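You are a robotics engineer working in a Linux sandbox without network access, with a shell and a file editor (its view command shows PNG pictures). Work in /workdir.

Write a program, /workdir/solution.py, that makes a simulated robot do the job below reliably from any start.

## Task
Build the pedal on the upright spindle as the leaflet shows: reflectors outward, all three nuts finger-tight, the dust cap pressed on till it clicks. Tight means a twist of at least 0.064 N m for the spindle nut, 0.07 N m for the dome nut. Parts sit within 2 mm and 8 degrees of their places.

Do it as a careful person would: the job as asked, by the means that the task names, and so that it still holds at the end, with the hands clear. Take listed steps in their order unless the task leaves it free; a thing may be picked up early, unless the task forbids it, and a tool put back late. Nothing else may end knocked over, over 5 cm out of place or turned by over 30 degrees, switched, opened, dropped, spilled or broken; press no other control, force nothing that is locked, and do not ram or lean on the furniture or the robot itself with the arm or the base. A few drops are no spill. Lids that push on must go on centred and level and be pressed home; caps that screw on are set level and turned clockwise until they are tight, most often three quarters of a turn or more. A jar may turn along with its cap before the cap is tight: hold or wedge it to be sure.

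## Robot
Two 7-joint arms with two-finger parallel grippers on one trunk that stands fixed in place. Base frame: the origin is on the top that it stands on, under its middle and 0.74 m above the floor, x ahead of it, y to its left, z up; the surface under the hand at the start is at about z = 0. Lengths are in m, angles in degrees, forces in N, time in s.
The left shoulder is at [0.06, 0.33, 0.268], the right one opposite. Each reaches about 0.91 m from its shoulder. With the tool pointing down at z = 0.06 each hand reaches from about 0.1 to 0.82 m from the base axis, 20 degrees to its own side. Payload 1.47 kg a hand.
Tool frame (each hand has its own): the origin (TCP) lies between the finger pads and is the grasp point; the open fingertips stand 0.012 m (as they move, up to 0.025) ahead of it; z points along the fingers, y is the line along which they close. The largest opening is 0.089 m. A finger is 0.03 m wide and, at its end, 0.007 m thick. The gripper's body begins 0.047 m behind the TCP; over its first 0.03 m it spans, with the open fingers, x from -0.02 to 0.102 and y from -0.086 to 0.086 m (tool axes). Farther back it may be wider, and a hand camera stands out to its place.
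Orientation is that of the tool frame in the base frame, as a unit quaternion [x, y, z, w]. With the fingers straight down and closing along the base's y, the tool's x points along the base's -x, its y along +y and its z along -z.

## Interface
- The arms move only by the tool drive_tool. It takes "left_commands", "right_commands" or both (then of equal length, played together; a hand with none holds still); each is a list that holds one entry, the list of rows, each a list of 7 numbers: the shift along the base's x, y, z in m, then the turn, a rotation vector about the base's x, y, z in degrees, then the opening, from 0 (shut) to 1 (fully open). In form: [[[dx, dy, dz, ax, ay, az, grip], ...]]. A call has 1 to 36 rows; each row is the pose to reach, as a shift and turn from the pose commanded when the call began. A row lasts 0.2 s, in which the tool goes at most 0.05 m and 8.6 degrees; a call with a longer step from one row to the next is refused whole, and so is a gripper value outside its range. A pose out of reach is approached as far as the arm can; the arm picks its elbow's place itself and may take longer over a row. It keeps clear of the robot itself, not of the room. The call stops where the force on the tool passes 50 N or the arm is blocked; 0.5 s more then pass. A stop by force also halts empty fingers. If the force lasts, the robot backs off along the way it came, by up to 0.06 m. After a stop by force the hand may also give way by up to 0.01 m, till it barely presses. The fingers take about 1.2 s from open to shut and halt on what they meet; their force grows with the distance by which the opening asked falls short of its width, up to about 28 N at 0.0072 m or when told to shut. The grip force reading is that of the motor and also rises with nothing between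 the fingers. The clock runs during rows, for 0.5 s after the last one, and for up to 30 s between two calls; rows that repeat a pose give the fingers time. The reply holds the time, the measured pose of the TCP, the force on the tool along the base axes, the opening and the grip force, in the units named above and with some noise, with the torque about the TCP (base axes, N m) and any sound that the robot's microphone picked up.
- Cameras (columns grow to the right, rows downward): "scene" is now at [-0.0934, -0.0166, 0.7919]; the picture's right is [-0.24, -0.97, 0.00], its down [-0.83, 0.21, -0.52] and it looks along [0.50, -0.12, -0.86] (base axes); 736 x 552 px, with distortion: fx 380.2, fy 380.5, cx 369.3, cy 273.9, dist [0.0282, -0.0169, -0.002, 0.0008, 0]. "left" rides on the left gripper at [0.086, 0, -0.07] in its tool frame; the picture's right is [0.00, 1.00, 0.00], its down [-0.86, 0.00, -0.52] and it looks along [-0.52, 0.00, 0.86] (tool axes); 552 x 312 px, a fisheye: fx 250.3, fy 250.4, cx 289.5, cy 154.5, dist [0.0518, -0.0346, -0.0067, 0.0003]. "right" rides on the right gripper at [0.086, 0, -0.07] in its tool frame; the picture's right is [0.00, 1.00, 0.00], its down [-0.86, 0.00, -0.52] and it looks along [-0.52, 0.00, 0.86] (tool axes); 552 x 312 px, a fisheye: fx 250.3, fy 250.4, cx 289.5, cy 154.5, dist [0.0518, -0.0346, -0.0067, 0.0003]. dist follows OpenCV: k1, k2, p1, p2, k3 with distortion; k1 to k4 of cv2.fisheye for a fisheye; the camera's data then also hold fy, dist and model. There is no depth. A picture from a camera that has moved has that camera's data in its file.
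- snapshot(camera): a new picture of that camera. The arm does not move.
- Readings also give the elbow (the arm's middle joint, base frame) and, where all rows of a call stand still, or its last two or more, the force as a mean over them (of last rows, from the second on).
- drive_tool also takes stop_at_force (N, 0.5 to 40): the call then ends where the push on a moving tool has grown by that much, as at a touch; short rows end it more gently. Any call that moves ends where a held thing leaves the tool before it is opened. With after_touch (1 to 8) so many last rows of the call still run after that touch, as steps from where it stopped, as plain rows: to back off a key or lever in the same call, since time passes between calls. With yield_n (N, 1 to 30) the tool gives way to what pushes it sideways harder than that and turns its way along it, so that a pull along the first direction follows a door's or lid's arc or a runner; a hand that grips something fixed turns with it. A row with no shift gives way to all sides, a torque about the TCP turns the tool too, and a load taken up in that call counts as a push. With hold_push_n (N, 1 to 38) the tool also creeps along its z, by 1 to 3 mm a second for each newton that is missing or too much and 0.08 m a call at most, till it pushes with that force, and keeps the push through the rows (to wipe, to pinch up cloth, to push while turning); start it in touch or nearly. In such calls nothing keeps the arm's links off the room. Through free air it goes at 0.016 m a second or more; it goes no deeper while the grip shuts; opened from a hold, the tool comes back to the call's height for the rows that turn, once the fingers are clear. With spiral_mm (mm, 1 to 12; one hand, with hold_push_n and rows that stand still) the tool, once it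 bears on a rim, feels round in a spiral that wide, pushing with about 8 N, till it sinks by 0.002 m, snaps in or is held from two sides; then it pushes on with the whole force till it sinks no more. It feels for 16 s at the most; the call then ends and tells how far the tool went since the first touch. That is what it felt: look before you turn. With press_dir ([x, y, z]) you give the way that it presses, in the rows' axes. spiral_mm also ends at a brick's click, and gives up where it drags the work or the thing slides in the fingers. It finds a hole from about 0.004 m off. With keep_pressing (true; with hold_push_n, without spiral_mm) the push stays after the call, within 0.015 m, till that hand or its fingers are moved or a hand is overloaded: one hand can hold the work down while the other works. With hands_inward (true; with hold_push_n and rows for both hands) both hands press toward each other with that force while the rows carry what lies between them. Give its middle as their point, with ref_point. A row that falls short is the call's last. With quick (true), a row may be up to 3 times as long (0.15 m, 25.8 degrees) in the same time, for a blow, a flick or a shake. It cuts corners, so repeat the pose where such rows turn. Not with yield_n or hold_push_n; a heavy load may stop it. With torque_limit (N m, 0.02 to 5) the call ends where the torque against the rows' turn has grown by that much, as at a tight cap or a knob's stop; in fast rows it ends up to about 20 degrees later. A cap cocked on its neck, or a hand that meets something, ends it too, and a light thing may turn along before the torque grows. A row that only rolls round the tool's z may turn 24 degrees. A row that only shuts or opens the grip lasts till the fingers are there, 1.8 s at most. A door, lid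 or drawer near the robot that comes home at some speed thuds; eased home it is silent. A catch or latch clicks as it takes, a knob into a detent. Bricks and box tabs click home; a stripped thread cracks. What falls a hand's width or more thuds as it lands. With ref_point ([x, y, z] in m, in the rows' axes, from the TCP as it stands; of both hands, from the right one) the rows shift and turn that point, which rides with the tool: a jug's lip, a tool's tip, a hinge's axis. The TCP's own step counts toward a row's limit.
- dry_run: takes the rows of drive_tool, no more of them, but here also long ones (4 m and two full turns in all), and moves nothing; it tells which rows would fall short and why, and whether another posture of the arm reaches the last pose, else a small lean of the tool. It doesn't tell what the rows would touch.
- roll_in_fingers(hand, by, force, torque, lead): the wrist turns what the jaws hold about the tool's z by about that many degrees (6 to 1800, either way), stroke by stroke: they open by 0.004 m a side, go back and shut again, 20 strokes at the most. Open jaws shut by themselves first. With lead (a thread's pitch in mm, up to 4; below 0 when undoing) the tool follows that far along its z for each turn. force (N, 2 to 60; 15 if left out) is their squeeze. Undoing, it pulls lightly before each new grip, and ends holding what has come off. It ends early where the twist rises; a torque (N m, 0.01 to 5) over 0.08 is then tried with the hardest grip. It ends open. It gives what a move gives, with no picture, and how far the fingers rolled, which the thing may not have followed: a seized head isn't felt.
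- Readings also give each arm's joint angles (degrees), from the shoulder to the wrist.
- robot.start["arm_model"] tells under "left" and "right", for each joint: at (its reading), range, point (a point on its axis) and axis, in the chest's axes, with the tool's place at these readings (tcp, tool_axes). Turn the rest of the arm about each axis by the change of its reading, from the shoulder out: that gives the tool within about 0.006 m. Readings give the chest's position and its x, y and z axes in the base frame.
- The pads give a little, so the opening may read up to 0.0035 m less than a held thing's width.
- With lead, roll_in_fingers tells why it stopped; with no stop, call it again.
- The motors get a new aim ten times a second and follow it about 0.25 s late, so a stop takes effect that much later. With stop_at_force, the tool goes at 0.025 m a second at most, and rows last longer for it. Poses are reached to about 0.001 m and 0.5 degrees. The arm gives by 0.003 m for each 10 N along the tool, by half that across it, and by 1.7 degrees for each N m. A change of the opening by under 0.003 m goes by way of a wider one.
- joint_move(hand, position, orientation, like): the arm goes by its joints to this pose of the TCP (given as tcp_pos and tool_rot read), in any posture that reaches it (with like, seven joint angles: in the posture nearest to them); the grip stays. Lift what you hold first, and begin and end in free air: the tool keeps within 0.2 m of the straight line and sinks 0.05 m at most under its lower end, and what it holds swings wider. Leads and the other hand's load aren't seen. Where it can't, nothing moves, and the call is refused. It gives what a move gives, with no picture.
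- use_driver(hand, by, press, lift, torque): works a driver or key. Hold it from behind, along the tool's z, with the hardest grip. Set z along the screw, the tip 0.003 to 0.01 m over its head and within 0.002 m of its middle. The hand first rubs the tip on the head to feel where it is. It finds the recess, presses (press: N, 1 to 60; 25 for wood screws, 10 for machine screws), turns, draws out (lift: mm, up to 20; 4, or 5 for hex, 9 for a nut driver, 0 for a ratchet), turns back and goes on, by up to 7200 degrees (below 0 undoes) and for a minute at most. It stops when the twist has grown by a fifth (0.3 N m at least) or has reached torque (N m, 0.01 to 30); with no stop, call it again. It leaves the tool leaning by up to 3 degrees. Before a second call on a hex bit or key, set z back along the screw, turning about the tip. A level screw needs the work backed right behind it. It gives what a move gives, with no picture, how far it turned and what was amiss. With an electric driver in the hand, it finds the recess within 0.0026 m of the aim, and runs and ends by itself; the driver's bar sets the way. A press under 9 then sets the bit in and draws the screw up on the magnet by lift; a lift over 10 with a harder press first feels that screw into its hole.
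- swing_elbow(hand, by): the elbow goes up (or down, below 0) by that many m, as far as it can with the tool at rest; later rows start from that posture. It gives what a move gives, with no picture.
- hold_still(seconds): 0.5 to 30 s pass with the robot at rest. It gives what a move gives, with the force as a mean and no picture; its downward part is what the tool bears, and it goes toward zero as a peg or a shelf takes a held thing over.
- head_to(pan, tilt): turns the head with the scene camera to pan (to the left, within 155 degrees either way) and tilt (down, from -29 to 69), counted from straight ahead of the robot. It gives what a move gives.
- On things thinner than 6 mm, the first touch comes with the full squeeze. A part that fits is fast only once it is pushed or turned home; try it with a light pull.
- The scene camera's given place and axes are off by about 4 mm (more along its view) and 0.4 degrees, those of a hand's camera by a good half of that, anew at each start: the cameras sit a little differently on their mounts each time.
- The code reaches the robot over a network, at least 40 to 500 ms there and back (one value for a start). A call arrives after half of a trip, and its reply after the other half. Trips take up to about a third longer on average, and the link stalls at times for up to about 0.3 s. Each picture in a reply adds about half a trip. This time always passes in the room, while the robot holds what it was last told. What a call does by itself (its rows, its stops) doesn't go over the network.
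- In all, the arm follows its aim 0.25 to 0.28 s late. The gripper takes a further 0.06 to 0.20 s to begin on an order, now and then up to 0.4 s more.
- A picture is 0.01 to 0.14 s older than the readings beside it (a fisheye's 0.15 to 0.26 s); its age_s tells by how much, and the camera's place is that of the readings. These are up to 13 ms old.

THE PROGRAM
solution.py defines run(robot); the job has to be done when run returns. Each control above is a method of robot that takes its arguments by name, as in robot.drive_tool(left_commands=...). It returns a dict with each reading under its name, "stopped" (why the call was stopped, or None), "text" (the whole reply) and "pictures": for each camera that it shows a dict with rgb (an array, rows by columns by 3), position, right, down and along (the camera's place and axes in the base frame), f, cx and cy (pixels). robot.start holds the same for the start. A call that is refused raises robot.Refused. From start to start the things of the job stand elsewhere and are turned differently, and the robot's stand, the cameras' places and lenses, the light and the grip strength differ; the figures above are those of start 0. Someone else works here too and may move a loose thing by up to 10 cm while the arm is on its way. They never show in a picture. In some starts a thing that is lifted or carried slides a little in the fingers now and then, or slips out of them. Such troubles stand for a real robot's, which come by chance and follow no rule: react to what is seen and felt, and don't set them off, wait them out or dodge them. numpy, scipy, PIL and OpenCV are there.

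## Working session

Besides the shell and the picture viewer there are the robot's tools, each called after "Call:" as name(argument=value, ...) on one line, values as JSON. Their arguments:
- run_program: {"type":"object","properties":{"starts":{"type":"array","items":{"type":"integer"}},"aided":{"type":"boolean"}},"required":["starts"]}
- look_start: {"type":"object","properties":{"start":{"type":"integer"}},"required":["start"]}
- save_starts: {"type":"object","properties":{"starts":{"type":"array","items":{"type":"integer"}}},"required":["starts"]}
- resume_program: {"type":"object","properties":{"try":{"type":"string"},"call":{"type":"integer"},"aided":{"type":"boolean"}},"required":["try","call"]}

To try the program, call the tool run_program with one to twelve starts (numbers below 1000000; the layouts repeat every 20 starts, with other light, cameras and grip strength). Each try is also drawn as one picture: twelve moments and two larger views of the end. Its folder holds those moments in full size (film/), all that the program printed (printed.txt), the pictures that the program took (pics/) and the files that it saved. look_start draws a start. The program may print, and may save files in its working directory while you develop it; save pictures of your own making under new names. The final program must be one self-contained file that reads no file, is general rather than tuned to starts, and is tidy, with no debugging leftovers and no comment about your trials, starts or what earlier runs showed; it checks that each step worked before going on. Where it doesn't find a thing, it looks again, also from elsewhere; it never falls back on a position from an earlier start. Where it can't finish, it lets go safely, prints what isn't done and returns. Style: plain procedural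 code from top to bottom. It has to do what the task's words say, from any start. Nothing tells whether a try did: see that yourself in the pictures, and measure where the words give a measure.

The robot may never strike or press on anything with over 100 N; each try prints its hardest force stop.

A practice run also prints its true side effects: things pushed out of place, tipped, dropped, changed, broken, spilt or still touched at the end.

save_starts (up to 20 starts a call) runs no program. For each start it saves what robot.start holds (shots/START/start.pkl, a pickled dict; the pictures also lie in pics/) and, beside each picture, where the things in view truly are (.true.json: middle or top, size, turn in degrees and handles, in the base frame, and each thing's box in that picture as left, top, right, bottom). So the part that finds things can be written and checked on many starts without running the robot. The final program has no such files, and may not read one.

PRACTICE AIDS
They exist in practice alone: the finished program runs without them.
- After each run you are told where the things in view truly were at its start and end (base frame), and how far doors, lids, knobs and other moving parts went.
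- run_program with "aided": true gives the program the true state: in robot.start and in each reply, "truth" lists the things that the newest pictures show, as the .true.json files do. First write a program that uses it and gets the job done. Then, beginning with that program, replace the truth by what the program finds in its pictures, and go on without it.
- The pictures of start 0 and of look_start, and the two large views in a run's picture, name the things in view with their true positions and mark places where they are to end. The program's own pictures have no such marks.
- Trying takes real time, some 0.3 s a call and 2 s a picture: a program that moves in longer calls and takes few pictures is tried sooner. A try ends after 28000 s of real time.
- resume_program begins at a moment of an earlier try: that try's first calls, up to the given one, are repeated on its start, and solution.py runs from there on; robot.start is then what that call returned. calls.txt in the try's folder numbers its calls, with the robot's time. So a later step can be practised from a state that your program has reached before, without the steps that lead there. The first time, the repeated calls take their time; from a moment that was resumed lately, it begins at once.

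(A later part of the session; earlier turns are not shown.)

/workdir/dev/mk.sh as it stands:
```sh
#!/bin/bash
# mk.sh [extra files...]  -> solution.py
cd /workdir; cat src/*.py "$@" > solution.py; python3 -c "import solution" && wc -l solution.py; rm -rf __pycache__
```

```bash
cd /workdir && cat src/g_build.py
```

```text
# ---------------------------------------------------------------- the pedal

TUBE_TOP, ROD_TOP, TREAD_LENGTH, SLOT_MIDDLE, FLANGE_LIP = 119.5, 117.5, 62.0, 8.45, 2.6
SEAT_HEIGHTS = {"large bearing": 36.0, "barrel": 36.0, "small bearing": 115.5, "washer": 120.7, "spindle nut": 122.6,
                "tread": 46.5, "reflector": 46.5, "end plate": 108.5, "dome nut": 111.0, "dust cap": 116.0}
SEAT_RADII = {"tread": ROD_RADIUS, "dome nut": ROD_RADIUS, "reflector": ROD_RADIUS + SLOT_MIDDLE}
CARRY_HEIGHT = SPINDLE_TOP + 22
NUT_TORQUE = 0.12
SEATED = 1.4
# For pushing a part down: the fingers' opening and yaws, how far outward of the part's middle they press, and the force.
PUSHES = {"small bearing": (10.5, ACROSS, 0, 8), "washer": (10.5, ACROSS, 0, 5), "tread": (8, ACROSS, 0, 10),
          "reflector": (0, ALONG, 3.5, 8), "end plate": (26, ALONG, 0, 10), "dome nut": (0, ALONG, 0, 3),
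          "dust cap": (0, ACROSS, 0, 20)}


def seat_of(name, side=0):
    """Where a part belongs in the pedal's frame, whose x runs along the flange."""
    return turn(z=180 * side) @ shift(SEAT_RADII.get(name, 0.0), 0, SEAT_HEIGHTS[name])


def upright(pose):
    return shift(*pose[:3, 3]) @ turn(z=bearing(pose[:3, 0]))


def see_pedal(views, parts):
    """Measures, by these of its parts, how the pedal has turned on the spindle and how it leans in its play."""
    large = [(part.kind.shape, part.seat) for part in parts if part.kind.name in ("barrel", "tread", "end plate")]
    if not large:
        return
    shape, centred = joined(large), shift(*room.stand[:3, 3]) @ turn(z=bearing(room.pedal[:3, 0]))
    for turns in (np.arange(-6, 7, 2), np.arange(-90, 90, 3)):
        match, pose = best_match(views, shape, [centred @ turn(z=more) for more in turns], level_moves(1, 1))
        if match > 0.3:
            break
    room.pedal = fit(views, shape, lambda x, y, *lean: shift(x, y) @ about(centred[:3, 3] + 40 * UP, turn(*lean)) @ pose,
                     [0.3, 0.3, 0.5, 0.5, 5], (3, 2, 1.5, 1.2))


def tone_shown(views, sort, pose):
    """How strongly the sort's tone shows at the pose, in the view that shows it best."""
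    points = apply(pose, [sort.shape.edges[:, 0] * [scale, scale, 1] for scale in np.arange(0.5, 1, 0.1)])
    return max(np.percentile(sample(view.colour, project(view, points)) @ sort.tone[0], 92) for view in views)


def feel_seat(part):
    """Like see_seat, by the height at which the fingertips meet something."""
    part.raised = push_down(part)
    part.pose = room.pedal @ part.seat @ shift(z=part.raised)
    return part.raised > -2.4


def see_seat(part, count=2):
    """Looks for a part at its seat or stuck above it; notes its pose, and how far it is raised and turned."""
    sort = part.kind
    views = views_of(apply(room.pedal @ part.seat, UP * height_of(sort)), count, 50)
    others = [other for other in room.built if other is not part]
    see_pedal(views, others + [part])
    if sort.shape is DOME_NUT:
        return feel_seat(part)
    place = room.pedal @ part.seat
    blockers = solids_at(STAND_DETAIL, room.stand) + [planes for other in others
                                                      for planes in solids_at(other.kind.shape, room.pedal @ other.seat)]
    turns = np.arange(-40, 41, 10) if sort.rests[0].period in (60, 360) else [0]
    raises = np.outer(np.arange(-0.5, min(SPINDLE_TOP + 1 - part.seat[2, 3], 72), 0.5), UP)
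    rough = best_match(views, sort.shape, [place @ turn(z=yaw) for yaw in turns], raises, blockers)[1]
    part.pose = refit(views, sort.shape, rough, blockers, rise=1)
    if sort.shape is TREAD:
        part.pose = right_way_round(views, part.pose, blockers)
    part.raised, part.turned = part.pose[2, 3] - place[2, 3], bearing((inverse(place) @ part.pose)[:3, 0])
    part.match = edge_match(views, sort.shape, part.pose, blockers=blockers)[0] / sort.usual_match
    return part.match > 0.5 and tone_shown(views, sort, part.pose) > 0.8


def measure_anew(part):
    """Looks at a built part again, but keeps what was known of it if the views are poor."""
    known = room.pedal, part.pose
    if not see_seat(part, 3) or abs(part.turned) > 45:
        room.pedal, part.pose = known


# ---------------------------------------------------------------- putting a part on

def foot_of_held():
    return (measured() @ arm.held.in_hand)[:3, 3]


def holding_at(point, yaw):
    """The hand's pose that has the held part upright with its foot at the point."""
    return shift(*point) @ turn(z=yaw) @ inverse(arm.held.in_hand)


def carry_over(place, yaws):
    """Brings the held part over a place, turned there by the handiest of the yaws; returns its bearing."""
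    outward = (place[:3, 3] - room.stand[:3, 3]) * [1, 1, 0]
    options = []
    for yaw in bearing(place[:3, 0]) + np.array(yaws):
        pose = holding_at([*place[:2, 3], CARRY_HEIGHT], yaw)
        options.append(SimpleNamespace(pose=pose, yaw=yaw, then=[], cost=pose[:3, 2] @ outward / 3))
    best = safest(obstacles(), options, lambda option: gap(), 1)
    if best is None:
        raise Trouble(f"the hand can't bring the {arm.held.kind.name} to its place")
    travel(best.pose)
    see_held(look())
    return best.yaw


def come_over(entry, yaw):
    go(holding_at(entry + 8 * UP, yaw), 10)
    see_held(look())
    go(holding_at(entry + 4 * UP, yaw), 4)


def note_hanging_lower(by):
    arm.held.in_hand = shift(*-by * measured()[2, :3]) @ arm.held.in_hand


def find_way_in(entry, yaw, depth=3.0, force=2.0, twists=(0,), tries=35):
    """Sets the held part's foot lightly on spots ever farther round the entry, till it sinks in by that depth."""
    drift, last_level = np.zeros(3), 0.0
    for attempt in range(tries):
        spot = entry + heading(137.5 * attempt) * 0.22 * np.sqrt(attempt)
        above = holding_at(spot - drift + 1.6 * UP, yaw + twists[attempt % len(twists)])
        drive([shift(z=above[2, 3] - arm.aim[2, 3]) @ arm.aim, above])
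        if attempt % 8 == 7:
            see_held(look())
        feel_down(depth + 3 + 0.3 * force, force, 0.4)
        miss = foot_of_held() - spot
        if miss[2] < -depth:
            return
        drift += 0.3 * miss * [1, 1, 0] - 0.1 * drift
        early, last_level = min(last_level, miss[2]), miss[2]
        if early > 1.2:
            # Two early touches running show that the part hangs lower than it seemed to.
            note_hanging_lower(early)
            last_level = 0.0
    raise NoWayIn(f"the {arm.held.kind.name} finds no way on")


def gauge_on(tip, yaw):
    """Touches a rod's tip with the held part's foot, too far aside to go on, to feel how low the part hangs."""
    go(holding_at(tip + 4 * UP + 3.5 * arm.aim[:3, 1], yaw))
    if not feel_down(8, 2.5, 0.4):
        raise NoWayIn(f"the {arm.held.kind.name} meets no rod")
    note_hanging_lower(foot_of_held()[2] - tip[2])


def enter(place, yaws, base=None, gauged=False, **options):
    """Brings the held part in at the entry whose pose place() gives; returns its bearing.

    If it finds no way in, the built part that is its base is measured anew.
    """
    for _ in range(4):
        entry, yaw = place()[:3, 3], carry_over(place(), yaws)
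        come_over(entry, yaw)
        with suppress(NoWayIn):
            if gauged:
                gauge_on(entry, yaw)
            find_way_in(entry, yaw, **options)
            return yaw
        rise(20, 4)
        if base:
            measure_anew(base)
    raise NoWayIn(f"the {arm.held.kind.name} finds no way on")


def side_force():
    drive([arm.aim] * 3)
    return np.array(arm.reading["right_mean force"]) * [1, 1, 0]


def slide_down(end):
    """Lowers the held part till its foot is at end; where it catches, it feels round in a spiral for the way on."""
    middle, caught = foot_of_held(), 0
    for _ in range(50):
        left = foot_of_held()[2] - end
        if left < 1:
            return
        if feel_down(left - 4, 5, 3) if left > 7 and not caught else feel_down(min(left + 0.3, 7), 5, 0.6):
            foot = foot_of_held()
            caught += 1
            if foot[2] < end + (8 if caught > 12 else 2):
                return
            middle = middle + 0.1 * side_force()
            way = middle + 0.45 * np.sqrt((caught - 1) % 12) * heading(137.5 * caught) - foot
            drive([shift(z=1.5) @ arm.aim, shift(*way[:2], 1.5) @ arm.aim])
        elif caught:
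            middle, caught = foot_of_held(), 0
    raise Trouble(f"the {arm.held.kind.name} sticks on its way down")


def foot_over_fingertips():
    return foot_of_held()[2] - apply(measured(), [(x, 0, tip_length(gap())) for x in (-16, 16)])[:, 2].min()


def slide_fingers_to(level):
    """Lowers the held part till the fingertips are at that level."""
    slide_down(level + foot_over_fingertips())


def leave_on():
    """Lets go, and lifts the hand clear of the pedal."""
    let_go()
    lowest = apply(arm.aim, hand_points(round(arm.opening)))[:, 2].min()
    rise(max(5.0, SPINDLE_TOP + 22 - lowest), 10)


def thread_on_spindle(sort, yaws, force):
    """Fetches a part and brings it onto the spindle's tip; returns its bearing."""
    fetch(sort)
    room_below = SPINDLE_TOP - TUBE_TOP - foot_over_fingertips()
    yaw = enter(lambda: room.stand @ shift(z=SPINDLE_TOP) @ turn(z=90), yaws, depth=np.clip(room_below - 2.5, 1.3, 3),
                force=force)
    go(holding_at([*room.stand[:2, 3], foot_of_held()[2]], yaw))
    return yaw


# ---------------------------------------------------------------- working on what is on

def lower_to(pose, opening):
    """Comes down on a pose with the fingers at that opening; tells whether they touched something."""
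    set_opening(opening)
    start = shift(z=max(0.0, SPINDLE_TOP + 22 + tip_length(opening) - pose[2, 3])) @ pose
    travel(hover(obstacles(), start, opening))
    return feel_down(arm.aim[2, 3] - pose[2, 3], 4, 2)


def push_down(part, force=None):
    """Presses on a part with the fingertips on both sides of what it slides on; returns how far it is over its seat."""
    opening, yaws, outward, usual_force = PUSHES[part.kind.name]
    top = apply(room.pedal @ part.seat, [outward, 0, height_of(part.kind)])
    poses = [hand_pose(top + UP * tip_length(opening), bearing(room.pedal[:3, 0]) + yaw) for yaw in yaws]
    lower_to(min(poses, key=wrist_cost), opening)
    press(force or usual_force, 10)
    raised = measured()[2, 3] - tip_length(opening) - top[2]
    ease_off(SPINDLE_TOP + 30 - top[2])
    return raised


def push_home(part):
    if push_down(part) > SEATED:
        raise Trouble(f"the {part.kind.name} doesn't go down to its seat")


def take_hold(sort, pose):
    """Grips a part that is on the spindle or on a rod."""
    resting = SimpleNamespace(pose=upright(pose), rest=sort.rests[0])
    grip = min(grips_for(resting, resting.rest.holds[:1]), key=lambda grip: grip.cost + wrist_cost(grip.pose))
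    if lower_to(grip.pose, grip.width + FINGER_ROOM):
        raise Trouble(f"a finger met something beside the {sort.name}")
    set_opening(0)


def turn_by(sort, pose, angle):
    take_hold(sort, pose)
    go(about(pose[:3, 3], turn(z=angle)) @ arm.aim)
    leave_on()


def shake_barrel(pose):
    """Leads the barrel round in its play, so that it and its bearings drop into each other, and leaves it centred."""
    take_hold(KINDS["barrel"], pose)
    centred = shift(*(room.stand[:3, 3] - apply(pose, UP * 68))[:2]) @ arm.aim
    drive([shift(*heading(angle) * min(0.9, (900 - angle) / 300)) @ centred for angle in range(0, 901, 45)])
    leave_on()


# ---------------------------------------------------------------- the steps

def fit_large_bearing(part):
    """It slides the last of its way, which is too long for the fingers."""
    thread_on_spindle(part.kind, ALL_ROUND, 4)
    slide_down(68)
    leave_on()


def mend_large_bearing(part):
    """Nothing: the barrel takes it along to its seat."""


def fit_barrel(part):
    yaw = thread_on_spindle(part.kind, ACROSS, 3)
    slide_down(part.seat[2, 3])
    settle(holding_at([*room.stand[:2, 3], foot_of_held()[2] + 0.3], yaw), apply(arm.held.in_hand, UP * 30), 0.3)
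    room.pedal = shift(*room.stand[:3, 3]) @ turn(z=yaw)
    leave_on()


def mend_barrel(part):
    shake_barrel(part.pose)


def fit_small_bearing(part):
    thread_on_spindle(part.kind, ALL_ROUND, 5)
    slide_fingers_to(TUBE_TOP + 0.5)
    leave_on()
    mend_small_bearing(part)


def mend_small_bearing(part):
    for _ in range(4):
        if push_down(part) < SEATED:
            return
        shake_barrel(room.pedal @ seat_of("barrel"))
    raise Trouble("the small bearing doesn't go into the barrel")


def fit_washer(part):
    thread_on_spindle(part.kind, ALL_ROUND, 2)
    slide_fingers_to(TUBE_TOP + 1.5)
    leave_on()


def fit_spindle_nut(part):
    fetch(part.kind)
    entry = apply(room.stand, UP * SPINDLE_TOP)
    come_over(entry, carry_over(room.stand, ALL_ROUND))
    feel_down(7, 2.5, 0.4)
    for _ in range(8):
        miss = (entry - foot_of_held()) * [1, 1, 0]
        if np.linalg.norm(miss) < 0.7:
            break
        drive([shift(z=2) @ arm.aim, shift(*0.5 * miss + 2 * UP) @ arm.aim])
        feel_down(5, 2.5, 0.4)
    too_high = measured()[2, 3] - tip_length(gap()) - foot_of_held()[2] - 1
    if too_high > 1:
        arm.held = None
        drive([arm.aim] + [shift(z=-too_high) @ arm.aim] * 3, [gap() + 4] * 3 + [0])
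    tighten_spindle_nut()


def mend_spindle_nut(part):
    take_hold(part.kind, shift(*room.stand[:2, 3] - part.pose[:2, 3]) @ part.pose)
    tighten_spindle_nut()


def tighten_spindle_nut():
    arm.held = None
    for _ in range(6):
        arm.reading = ask("roll_in_fingers", hand="right", by=1800, lead=1.25, force=15, torque=NUT_TORQUE)
        arm.aim, arm.opening = measured(), gap()
        if arm.reading["stopped"] or gap() < 18:
            break
    if "torque asked for" not in (arm.reading["stopped"] or "") or gap() < 18:
        raise Trouble("the spindle nut didn't come tight")
    rise(30, 10)


def built_part(shape, like=None):
    """The built part of that shape; of a pair, the one on the same side as the other part."""
    return next(part for part in room.built if part.kind.shape is shape and (not like or part.seat[0, 3] * like.seat[0, 3] > 0))


def rod_tip(part):
    return room.pedal @ shift(z=ROD_TOP - part.seat[2, 3]) @ part.seat


def fit_tread(part):
    fetch(part.kind, place=shift(z=CARRY_HEIGHT - ROD_TOP) @ upright(rod_tip(part)))
    yaw = enter(lambda: rod_tip(part), [0], built_part(BARREL), force=3)
    slide_down(part.seat[2, 3])
    if foot_of_held()[2] > part.seat[2, 3] + 1.2:
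        find_way_in(apply(room.pedal @ part.seat, UP * FLANGE_LIP), yaw, 1.4, 4, (0, -2.5, 2.5, -5, 5), 10)
    leave_on()


def is_askew(part):
    return part.kind.shape is TREAD and abs(part.turned) > 4


def mend_tread(part):
    """A tread that has turned a little stands on a lip of the flange."""
    if part.raised < 2 * FLANGE_LIP or is_askew(part):
        turn_by(part.kind, part.pose, -part.turned)
    if part.raised > 1:
        push_home(part)


def check_tread(tread):
    """Squares a built tread if it has turned on its rod."""
    for _ in range(3):
        if not see_seat(tread, 3) or not is_askew(tread):
            return
        turn_by(tread.kind, tread.pose, -tread.turned)
    see_seat(tread, 3)


def fit_reflector(part):
    tread = built_part(TREAD, part)
    check_tread(tread)
    held = fetch(part.kind)
    if held.in_hand[2, 2] > 0:
        held.in_hand = held.in_hand @ inverse(held.rest.pose) @ turn(z=180) @ held.rest.pose
    by_its_edges = held.grip.width > 3
    enter(lambda: tread.pose @ shift(SLOT_MIDDLE, 0, TREAD_LENGTH), ACROSS, tread,
          twists=(0, 1.5, 0, -1.5) if by_its_edges else (0,))
    slide_fingers_to(ROD_TOP + 1.5)
    leave_on()


def fit_end_plate(part):
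    for tread in [other for other in room.built if other.kind.shape is TREAD]:
        check_tread(tread)
    fetch(part.kind)
    enter(lambda: room.pedal @ shift(z=TUBE_TOP), ACROSS, built_part(BARREL), depth=4.5, force=3, twists=(0, 0.8, -0.8))
    slide_down(part.seat[2, 3])
    is_down = foot_of_held()[2] < part.seat[2, 3] + SEATED
    leave_on()
    if not is_down:
        push_home(part)


def stroke_for(seat):
    """The hand's yaw in the middle of a stroke, and the nut's offset in the fingers that keeps them off the barrel."""
    place = room.pedal @ seat
    outward = bearing(place[:3, 0])
    return min([(outward, 8), (outward + 180, -8)], key=lambda way: abs(wrist_roll_at(hand_pose(place[:3, 3], way[0]))))


def on_dome_nut(foot, yaw, offset):
    """The hand's pose with the nut between its fingertips."""
    return hand_pose(foot + UP * (2.5 + tip_length(12)), yaw) @ shift(-offset)


def fit_dome_nut(part):
    middle, offset = stroke_for(part.seat)
    start = middle + 60 - bearing(rod_tip(part)[:3, 0]) - hand_yaw(inverse(fetch(part.kind, offset).in_hand))
    enter(lambda: rod_tip(part), [start], built_part(END_PLATE), gauged=True, depth=1.3, force=2.5, tries=20)
    tighten_dome_nut(foot_of_held(), middle, offset)


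def mend_dome_nut(part):
    middle, offset = stroke_for(part.seat)
    if lower_to(on_dome_nut(part.pose[:3, 3], middle + 60, offset), 17):
        raise Trouble("a finger met something beside the dome nut")
    set_opening(0)
    tighten_dome_nut(part.pose[:3, 3].copy(), middle, offset)


def tighten_dome_nut(foot, middle, offset):
    """Turns the gripped nut by a third of a turn a stroke, till it has withstood the torque twice running."""
    arm.held, stops = None, 0
    for stroke in range(32):
        step = 4 if stops else 8
        sweep = [about(foot, turn(z=-angle)) @ arm.aim for angle in range(step, 121, step)]
        stop = drive(sweep, torque_limit=NUT_TORQUE, **({"hold_push_n": 2} if stroke < 3 else {}))
        if gap() < 9:
            raise Dropped("the fingers lost the dome nut")
        stops = stops + 1 if "torque grew" in (stop or "") else 0
        turned = wrap(middle + 60 - hand_yaw(measured()))
        if stops > 1 and turned < 45:
            set_opening(16)
            return rise(40, 10)
        foot[2] = max(foot[2] - 0.8 * turned / 360, SEAT_HEIGHTS["dome nut"] - 0.5)
        back = between_yaws(middle + 60 - turned, middle + 60)
        poses = [arm.aim] + [on_dome_nut(foot, yaw, offset) for yaw in [*back, back[-1], back[-1]]]
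        drive(poses, [16] * (len(poses) - 1) + [0])
    raise Trouble("the dome nut didn't come tight")


def between_yaws(start, end):
    return np.linspace(start, end, int(abs(end - start) / 8) + 2)[1:]


def turn_to_square():
    return wrap(bearing(room.stand[:3, 1]) - bearing(room.pedal[:3, 0]), 180)


def square_pedal():
    """Turns the pedal back along the stand; it follows the nuts a little as they come tight."""
    plate = built_part(END_PLATE)
    for _ in range(3):
        if abs(turn_to_square()) > 3:
            turn_by(plate.kind, room.pedal @ plate.seat, turn_to_square())
            see_seat(plate)
    if abs(turn_to_square()) > 6:
        raise Trouble("the pedal doesn't stay square to the stand")


def fit_dust_cap(part):
    square_pedal()
    across = -hand_yaw(inverse(fetch(part.kind).in_hand))
    yaw = carry_over(room.pedal, [across, across + 180])
    come_over(apply(room.stand, UP * SPINDLE_TOP), yaw)
    arm.heard = ""
    slide_down(TUBE_TOP + 1)
    find_way_in(apply(room.stand, UP * TUBE_TOP), yaw, 1.2, 4)
    leave_on()
    mend_dust_cap(part)


def is_latched():
    """Whether the cap has clicked home since it last popped loose."""
    return arm.heard.rfind("snap") > arm.heard.rfind("pop")


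def mend_dust_cap(part):
    for force in (14, 20, 28, 36):
        if push_down(part, force) < SEATED and is_latched():
            return
    raise Trouble("the dust cap didn't click home")


STEPS = [("large bearing", 0, fit_large_bearing, mend_large_bearing), ("barrel", 0, fit_barrel, mend_barrel),
         ("small bearing", 0, fit_small_bearing, mend_small_bearing), ("washer", 0, fit_washer, push_home),
         ("spindle nut", 0, fit_spindle_nut, mend_spindle_nut),
         ("tread", 0, fit_tread, mend_tread), ("tread", 1, fit_tread, mend_tread),
         ("reflector", 0, fit_reflector, push_home), ("reflector", 1, fit_reflector, push_home),
         ("end plate", 0, fit_end_plate, push_home),
         ("dome nut", 0, fit_dome_nut, mend_dome_nut), ("dome nut", 1, fit_dome_nut, mend_dome_nut),
         ("dust cap", 0, fit_dust_cap, mend_dust_cap)]


def carry_out(name, side, fit_it, mend):
    """Fits a part and checks it at its seat; mends or repeats what has gone wrong."""
    part = SimpleNamespace(kind=KINDS[name], seat=seat_of(name, side))
    action, mended = fit_it, 0
    for _ in range(7):
        trouble = None
        try:
            if not room.built:
                clear_round_spindle()
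            action(part)
        except Trouble as why:
            print(f"Trying again: {why}.")
            trouble = why
            free_hand()
            if action is fit_it and not isinstance(why, Missing) and persist(is_on_table, part.kind, SURE):
                continue
        mended += not trouble and action is mend
        is_on = persist(see_seat, part) or persist(see_seat, part, 4)
        if not is_on and (trouble or persist(is_on_table, part.kind)):
            if isinstance(trouble, Missing):
                raise trouble
            action = fit_it
        elif not trouble and (mended > 1 or part.raised < SEATED + 0.6 * mended and not is_askew(part)):
            room.built.append(part)
            return
        else:
            action = mend
    raise Trouble(f"the {name} could not be fitted")


def park_left_hand():
    start = measured("left")
    poses = between(start, hand_pose([250, 450, 350], 30))
    arm.reading = ask("drive_tool", left_commands=[rows_for(start, poses, [FULL_OPENING] * len(poses))])


def run(robot):
    arm.robot, arm.reading, arm.held = robot, robot.start, None
    arm.aim, arm.opening = measured(), FULL_OPENING
    arm.base = np.array(robot.start["arm_model"]["right"]["point"][0]) * 1000
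    try:
        park_left_hand()
        survey()
        for step in STEPS:
            carry_out(*step)
        persist(square_pedal)
        if not is_latched():
            persist(mend_dust_cap, room.built[-1])
        print("The pedal is built.")
    except Trouble as why:
        left = ", ".join(name for name, *_ in STEPS[len(room.built):]) or "the last check"
        print(f"Not done: {left}, because {why}.")
        if room.stand is not None:
            free_hand()
    ease_off(max(5.0, FREE_HEIGHT - arm.aim[2, 3]))
```

```bash
cd /workdir && cat src/f_hand.py
```

```text
# ---------------------------------------------------------------- picking up and putting down

FINGER_ROOM = 9.0


def grips_for(part, holds, heights=None):
    """The grips that the holds allow, raised where the fingertips would meet the ground or the map of heights."""
    ground = part.pose @ inverse(part.rest.pose)
    floor = min(ground[2, 3], BOARD_TOP)
    for way in holds:
        tip = tip_length(way.width)
        for yaw, lean, offset in product(way.yaws, way.leans, way.offsets):
            pose = ground @ turn(z=yaw) @ hand_pose([way.ahead, 0, way.height], 0, lean) @ shift(-offset, 0, way.depth - tip)
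            if heights is None:
                short = max(0.0, floor + 0.8 - apply(pose, [(-16, 0, tip), (16, 0, tip)])[:, 2].min())
            else:
                points = apply(pose, hand_points(round(way.width + FINGER_ROOM)))
                short = max(0.0, np.max(heights[cells(points)] + 0.8 - points[:, 2]))
            if short < way.give:
                yield SimpleNamespace(pose=shift(z=short) @ pose, width=way.width, opening=way.opening, tip=way.tip,
                                      on_ground=short > 0 or way.opening > 0,
                                      point=np.array([offset, 0, tip - way.depth]), then=[],
                                      cost=abs(lean - way.leans[0]) * way.fuss + abs(offset - way.offsets[0]) / 30
                                      + 10 * abs(pose[2, 1]) + short / way.depth + 8 * (way.opening > 0))


def safest(maps, options, opening, least):
    """Of the options, each with a pose, a cost and the poses that follow, the best one that is clear and within reach."""
    ranked = []
    for option in options:
        known, unknown = clearances(maps, apply(option.pose, load_points(opening(option))))
        if known >= least and unknown >= least - 1:
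            cost = option.cost + wrist_cost(option.pose) + sum(map(limit_cost, option.then)) - known - 0.7 * unknown
            ranked.append((cost, len(ranked), option))
    refused, everything = [], obstacles()
    for _, _, option in sorted(ranked):
        poses = [option.pose, *option.then]
        if len(refused) < 20 and not any(is_alike(pose, other) for pose in poses for other in refused):
            beyond = next((pose for pose in poses if not proven_route(everything, pose)), None)
            if beyond is None:
                return option
            refused.append(beyond)
    return None


def best_grip(part, holds, least, failed, place=None):
    """The safest grip that hasn't failed; given a place, only one with which the part can be brought there."""
    maps = obstacles(without=part)
    options = [grip for grip in grips_for(part, holds, maps[0][0] if least == 1 else None)
               if not any(is_alike(grip.pose, pose) for pose in failed)]
    if place is not None and part.rest is part.kind.rests[0]:
        for grip in options:
            grip.then = [place @ inverse(part.pose) @ grip.pose]
    return safest(maps, options, lambda grip: grip.width + FINGER_ROOM, least)


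def roomy_grips(maps, part, pose, holds):
    """The hand's poses for grips that would have ample room if the part lay at the pose."""
    for grip in grips_for(SimpleNamespace(pose=pose, rest=part.rest), holds):
        if min(clearances(maps, apply(grip.pose, hand_points(round(grip.width + FINGER_ROOM))))) > 2:
            yield grip.pose


def has_holder(part):
    return any(owner is part for *_, owner in room.holders)


def forget(part):
    room.parts = [other for other in room.parts if other is not part]


def level_finds(views, rough):
    """The best fit near a rough find for each way to rest on level ground, the best first."""
    sort, angle = rough.kind, bearing((rough.pose @ inverse(rough.rest.pose))[:3, 0])
    finds = [examine(views, sort, way, middle_of(rough)[:2], angle, 4, range(-18, 19, 9)) for way in sort.rests]
    return sorted(finds, key=lambda seen: -seen.match * (1.1 if seen.rest is sort.rests[0] else 1))


def look_closely(part):
    """Measures how the part rests from near views; returns the views, or None if it isn't there any more."""
    middle = middle_of(part)
    top = apply(part.pose, part.kind.shape.corners)[:, 2].max()
    views = []
    for height in (60, 25):
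        views += views_of(np.array([*middle[:2], top - 1]), 3, height)
        best, *others = level_finds(views, part)
        if best.match < 0.4 or all(other.match < 0.8 * best.match for other in others):
            break
    under, known = cells(apply(best.pose, part.kind.shape.corners)), obstacles(without=part)[0]
    on_uneven_ground = known[3][under].max() > known[0][under].min() + 2
    on_holder = best.pose[2, 3] > 15 + best.rest.pose[2, 3] and best.match > SURE
    if not on_holder and (on_uneven_ground or best.match < (0.9 if size_of(part.kind) > 50 else 0.55)):
        for free in examine_freely(views, part.kind, middle[:2], [part]):
            best = max([best, free, level_finds(views, free)[0]], key=lambda seen: seen.match)
    if best.match < 0.55:
        room.mistakes.append(part)
        return None
    if part.kind.shape is DUST_CAP:
        turn_cap_if_reversed(views, best, part.pose)
    part.rest, part.pose, part.match = best.rest, best.pose, best.match
    room.clutter = np.where(widened(heights_of([(part.kind.shape, part.pose)]), 10) > 0, np.float32(0), room.clutter)
    return views


def pick(part, grip, views):
    """Takes the part and lifts it clear."""
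    set_opening(grip.width + FINGER_ROOM)
    travel(hover(obstacles(), grip.pose, arm.opening))
    view = look()
    seen = refit(views + [view], part.kind.shape, part.pose, reaches=(2.5, 1.5, 1.2),
                 lean=2 if part.rest is KINDS["reflector"].rests[0] else 0.01)
    in_sight = nearest_views([view], middle_of(part), 1)
    if in_sight and edge_match(in_sight, part.kind.shape, seen)[0] < 0.25 * part.kind.usual_match:
        raise Trouble(f"the {part.kind.name} is not where it was")
    goal, part.pose = (seen @ inverse(part.pose) if part.rest.period else shift(*(seen - part.pose)[:3, 3])) @ grip.pose, seen
    go(shift(z=arm.aim[2, 3] - goal[2, 3]) @ goal)
    if feel_down(arm.aim[2, 3] - goal[2, 3] - 2.5, 5, 5):
        rise(40)
        raise Trouble(f"a finger met something beside the {part.kind.name}")
    settle(shift(z=1.5 * grip.on_ground) @ goal, grip.point, 0.6)
    on_ground = grip.on_ground and feel_down(5, 2, 0.5)
    closing = shift(z=0.5 * (on_ground and not grip.opening)) @ arm.aim
    empty = drive([closing] * 4, [arm.opening] + [grip.opening] * 3)
    if empty or not max(grip.width - 4, grip.opening + 0.8) < gap() < grip.width + 2.5:
        set_opening(grip.width + FINGER_ROOM)
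        rise(40)
        raise Trouble(f"the fingers missed the {part.kind.name}")
    drift = inverse(measured()) @ goal
    along, _, down = apply(drift, grip.point) - grip.point
    pitch = turn_between(np.eye(4), drift)[1]
    part.in_hand = shift(along, 0, down) @ about(grip.point, turn(y=pitch)) @ inverse(goal) @ part.pose
    part.grip, part.gap, arm.held = grip, gap(), part
    forget(part)
    rise(12, 4)
    go(hover(obstacles(), arm.aim, gap()))
    see_held(look())


def see_held(view):
    """Measures how the held part sits in the fingers; a large change is put down to a slide along them."""
    part = arm.held
    shape, point = part.kind.shape, part.grip.point

    def fitted(held, spreads):
        pose = fit([view], shape, lambda x, y, z, *spin: view.tool @ shift(x, y, z) @ about(point, turn(*spin)) @ held,
                   spreads, (2.5, 1.5, 1.2))
        return edge_match([view], shape, pose)[0], pose

    match, pose = fitted(part.in_hand, [0.15, 0.15, 0.15, 0.2, 0.3, 0.5])
    pitches = np.arange(-15, 16, 1.5) if height_of(part.kind) > 30 else [0]
    tilted = [view.tool @ about(point, turn(y=pitch)) @ part.in_hand for pitch in pitches]
    rough = best_match([view], shape, tilted, -np.outer(np.arange(-2, min(22, height_of(part.kind) + 1), 0.5), UP))[1]
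    slid_match, slid = fitted(inverse(view.tool) @ rough, [0.5, 0.3, 1, 0.3, 1, 0.5])
    if slid_match > 1.2 * match + 0.05:
        match, pose = slid_match, slid
    if match > 0.15:
        part.in_hand = inverse(view.tool) @ pose
    return match


def let_go():
    arm.held = None
    set_opening(gap() + FINGER_ROOM)


def free_spots(maps):
    """Spots of bare table with much room round them, well within reach and away from the spindle."""
    room_round = ndimage.distance_transform_edt(np.maximum(maps[0][0], maps[1][0]) < 1) * MAP_STEP
    spots = plane(MAP_LOW, MAP_HIGH, MAP_STEP, 0)
    reach = np.linalg.norm(spots - arm.base, axis=-1)
    fair = ((reach > 190) & (reach < 520) & (spots[..., 0] > 130) & (spots[..., 0] < 480) & (spots[..., 1] > -560)
            & (spots[..., 1] < 90) & (np.linalg.norm(spots - room.stand[:3, 3], axis=-1) > 100))
    return [(size, spots[tuple(cell)]) for size, cell, _ in peaks([np.minimum(room_round, 90) * fair], 15, 12, 14)]


def free_ledges():
    """Like free_spots, the tops of the empty reflector holders, where the fingers can reach down beside a flat part.

    They are measured anew, since their board may have slid.
    """
    holders = [(shape, pose) for shape, pose, _ in room.holders if shape is HOLDERS["reflector"]
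               and not is_taken(pose[:3, 3] + LEDGE_TOP * UP, room.parts)]
    if holders:
        views = views_of(np.mean([pose[:3, 3] for _, pose in holders], 0) + LEDGE_TOP * UP, 3, 70)
        match, moved = best_match(views, joined(holders), [np.eye(4)], level_moves(24, 1.5))
        for shape, pose in holders if match > 0.12 else ():
            pose[:] = refit(views, shape, best_match(views, shape, [moved @ pose], level_moves(4, 1))[1])
    return [(0, pose[:3, 3] + LEDGE_TOP * UP) for _, pose in holders]


def put_down(tip=0.0):
    """Sets the held part on a free spot as it lay, or stood up by changing the hand's lean by tip.

    Where it can, it chooses a spot and turn at which the part can be gripped properly.
    """
    part = arm.held
    ledges = free_ledges() if part.rest.holder == LEDGE_TOP else []
    maps, middle = obstacles(), apply(part.in_hand, part.kind.shape.corners.mean(0))
    options = []
    for (size, spot), yaw in product(free_spots(maps) + ledges, range(0, 360, 30)):
        pose = turn(z=yaw) @ part.rest.pose @ inverse(part.in_hand) @ turn(y=tip)
        lowest = apply(pose, load_points(gap()))[:, 2].min()
        pose = shift(*(spot - apply(pose, middle))[:2], spot[2] + 4 - lowest) @ pose
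        resting = shift(z=-4) @ pose @ part.in_hand
        then = [] if tip else list(islice(roomy_grips(maps, part, resting, part.rest.holds), 1))
        overhang = np.mean(maps[0][0][cells(apply(resting, [(0, -9, 30), (0, 9, 30)]))] < spot[2])
        if then or not spot[2]:
            options.append(SimpleNamespace(pose=pose, ground=spot[2], then=then, cost=5 * overhang - size / 20))
    place = (safest(maps, [option for option in options if option.then], lambda option: gap() + FINGER_ROOM, 2)
             or safest(maps, [option for option in options if not option.then], lambda option: gap() + FINGER_ROOM, 1))
    if place is None:
        raise Trouble("there is no free spot on the table")
    travel(hover(maps, place.pose, gap()))
    see_held(look())
    lowest = apply(arm.aim, load_points(gap()))[:, 2].min()
    if not feel_down(lowest - place.ground - 4, 4, 3):
        feel_down(4.3 if place.ground else 10, 2.5, 0.6)
    part.pose = measured() @ part.in_hand
    let_go()
    room.parts.append(part)
    go(hover(obstacles(), arm.aim, arm.opening), 15)
    if tip and part.rest.pose is CAP_UPSIDE_DOWN:
        part.rest = part.kind.rests[1]
        part.pose = shift(*middle_of(part)[:2]) @ turn(z=bearing(part.pose[:3, 2])) @ part.rest.pose
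    elif tip:
        part.rest, part.pose = part.kind.rests[0], shift(*part.pose[:2, 3]) @ turn(z=bearing(part.pose[:3, 1]) - 90)


def touches_on(maps, part):
    """The clear poses in which the shut fingertips rest on a part, each with a cost."""
    ground, tops = part.pose @ inverse(part.rest.pose), widened(heights_of([(part.kind.shape, part.pose)]), 4)
    length = part.rest.footprint[0]
    for ahead, yaw, lean in product((0, -0.35, 0.35) if length > 50 else (0,), range(0, 360, 20), (0, 20, 40, 60)):
        spot = apply(ground, [ahead * length, 0, part.rest.height])
        pose = hand_pose([*spot[:2], tops[cells(spot)] + 1], yaw, lean) @ shift(15 * (lean > 0), 0, -tip_length(0))
        if min(clearances(maps, apply(pose, hand_points(0)))):
            yield lean / 12 + 3 * abs(ahead), pose


def drag(part):
    """Presses the shut fingertips on a part that can't be gripped, and draws it toward where it can."""
    maps = obstacles(without=part)
    outline = apply(part.rest.pose, part.kind.shape.edges[:, 0])
    underside = apply(part.pose @ inverse(part.rest.pose), outline * [0.55, 0.55, 0] + 2 * UP)
    touches, options = list(touches_on(maps, part)), []
    for angle, length in product(ALL_ROUND, (20, 45, 80)):
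        moves = [shift(*heading(angle) * reach) for reach in range(length, 0, -5)]
        way = np.vstack([apply(move, underside) for move in moves])
        blocked = np.mean(way[:, 2] < maps[0][0][cells(way)])
        if blocked < 0.2:
            grips = roomy_grips(maps, part, moves[0] @ part.pose, part.rest.spare_holds + part.rest.holds)
            cost = (length / 30 if next(grips, None) is not None else 12 - length / 30) + 8 * (blocked > 0) + 60 * blocked
            for effort, pose in touches:
                least = min(min(clearances(maps, apply(move @ pose, hand_points(0)))) for move in moves[::4])
                options += [SimpleNamespace(pose=pose, then=[moves[0] @ pose], move=moves[0],
                                            cost=cost + effort - least)] * (least > 0)
    best = safest(maps, options, lambda option: 0, 1)
    if best is None:
        raise Trouble(f"the hand can't get at the {part.kind.name}")
    set_opening(0)
    travel(hover(obstacles(), best.pose, 0))
    feel_down(arm.aim[2, 3] - best.pose[2, 3] + np.ptp(outline[:, 2]) + 5, 3, 1.5)
    start = measured()
    drive([arm.aim] * 3 + between(arm.aim, best.move @ arm.aim, 3), hold_push_n=3, press_dir=[0, 0, -1])
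    part.pose = shift(*(measured() - start)[:2, 3]) @ part.pose
    ease_off(max(10.0, lift_needed(obstacles(), arm.aim, 0)))
    set_opening(FULL_OPENING)


def choose_grip(part, wanted, failed, offset, place):
    """A grip or None, and whether it is one for fitting the part; the others stand it up or move it to a free spot."""
    holds = [way for way in part.rest.holds if wanted or way.tip]
    if offset and part.rest is part.kind.rests[0]:
        holds = [SimpleNamespace(**{**vars(way), "offsets": (offset,)}) for way in holds]
    for least in (2, 1):
        grip = best_grip(part, holds, least, failed, place)
        if grip:
            return grip, not grip.tip
        grip = best_grip(part, part.rest.spare_holds, least, failed)
        if grip:
            return grip, False
    return None, False


def confirm(part):
    """Looks closely at a part, and for it again if it has gone; returns it and the near views."""
    for _ in range(4):
        views = look_closely(part)
        if views:
            return part, views
        forget(part)
        part = search(part.kind, middle_of(part))
    raise Missing(f"no {part.kind.name} was found")


def handle(part, wanted, offset=0, place=None):
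    """Brings a part into the hand, ready for fitting, if it is wanted, or else onto a free spot."""
    failed = []
    for _ in range(10):
        part, views = confirm(part)
        if not wanted and not is_in_the_way(part):
            return part
        grip, ready = choose_grip(part, wanted, failed, offset, place)
        if grip is None:
            drag(part)
            continue
        try:
            pick(part, grip, views)
        except Dropped:
            raise
        except Trouble as why:
            print(f"Trying again: {why}.")
            failed.append(grip.pose)
            continue
        if ready:
            return part
        put_down(grip.tip)
        failed = []
    raise Trouble(f"the {part.kind.name} could not be picked up")


def fetch(sort, offset=0, place=None):
    part = max((part for part in room.parts if part.kind is sort), default=None,
               key=lambda part: min(part.match, SURE) + 0.3 * has_holder(part))
    return handle(part or search(sort, None), True, offset, place)


def free_hand():
    """After a trouble: lifts the hand clear, and sets down what it holds."""
    try:
        if arm.held is None:
            let_go()
        go(hover(obstacles(), arm.aim, gap()), 5, stop_at_force=15)
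        if arm.held:
            put_down()
    except Trouble:
        let_go()
        ease_off(max(5.0, lift_needed(obstacles(), arm.aim, arm.opening)))


def persist(action, *arguments):
    """The action's result; it is begun anew if it runs into trouble."""
    for _ in range(2):
        try:
            return action(*arguments)
        except Trouble as why:
            print(f"Trying again: {why}.")
            free_hand()
    return action(*arguments)


def is_in_the_way(part):
    """Whether the part lies where the pedal or the hand at work on it would meet it or shut it in."""
    corners = apply(part.pose, part.kind.shape.corners) - room.stand[:3, 3]
    reach = 40 if part.kind.shape is BARREL else 62 if corners[:, 2].max() > 30 else 52
    return np.hypot(corners[:, 0], corners[:, 1]).min() < reach and not has_holder(part)


def clear_round_spindle():
    for part in list(filter(is_in_the_way, room.parts)):
        handle(part, False)
```

```bash
cd /workdir && dev/mk.sh dev/log.py && df -h /workdir | tail -1
```

```text
2501 solution.py
/dev/vda        252G   13G   69G  16% /
```

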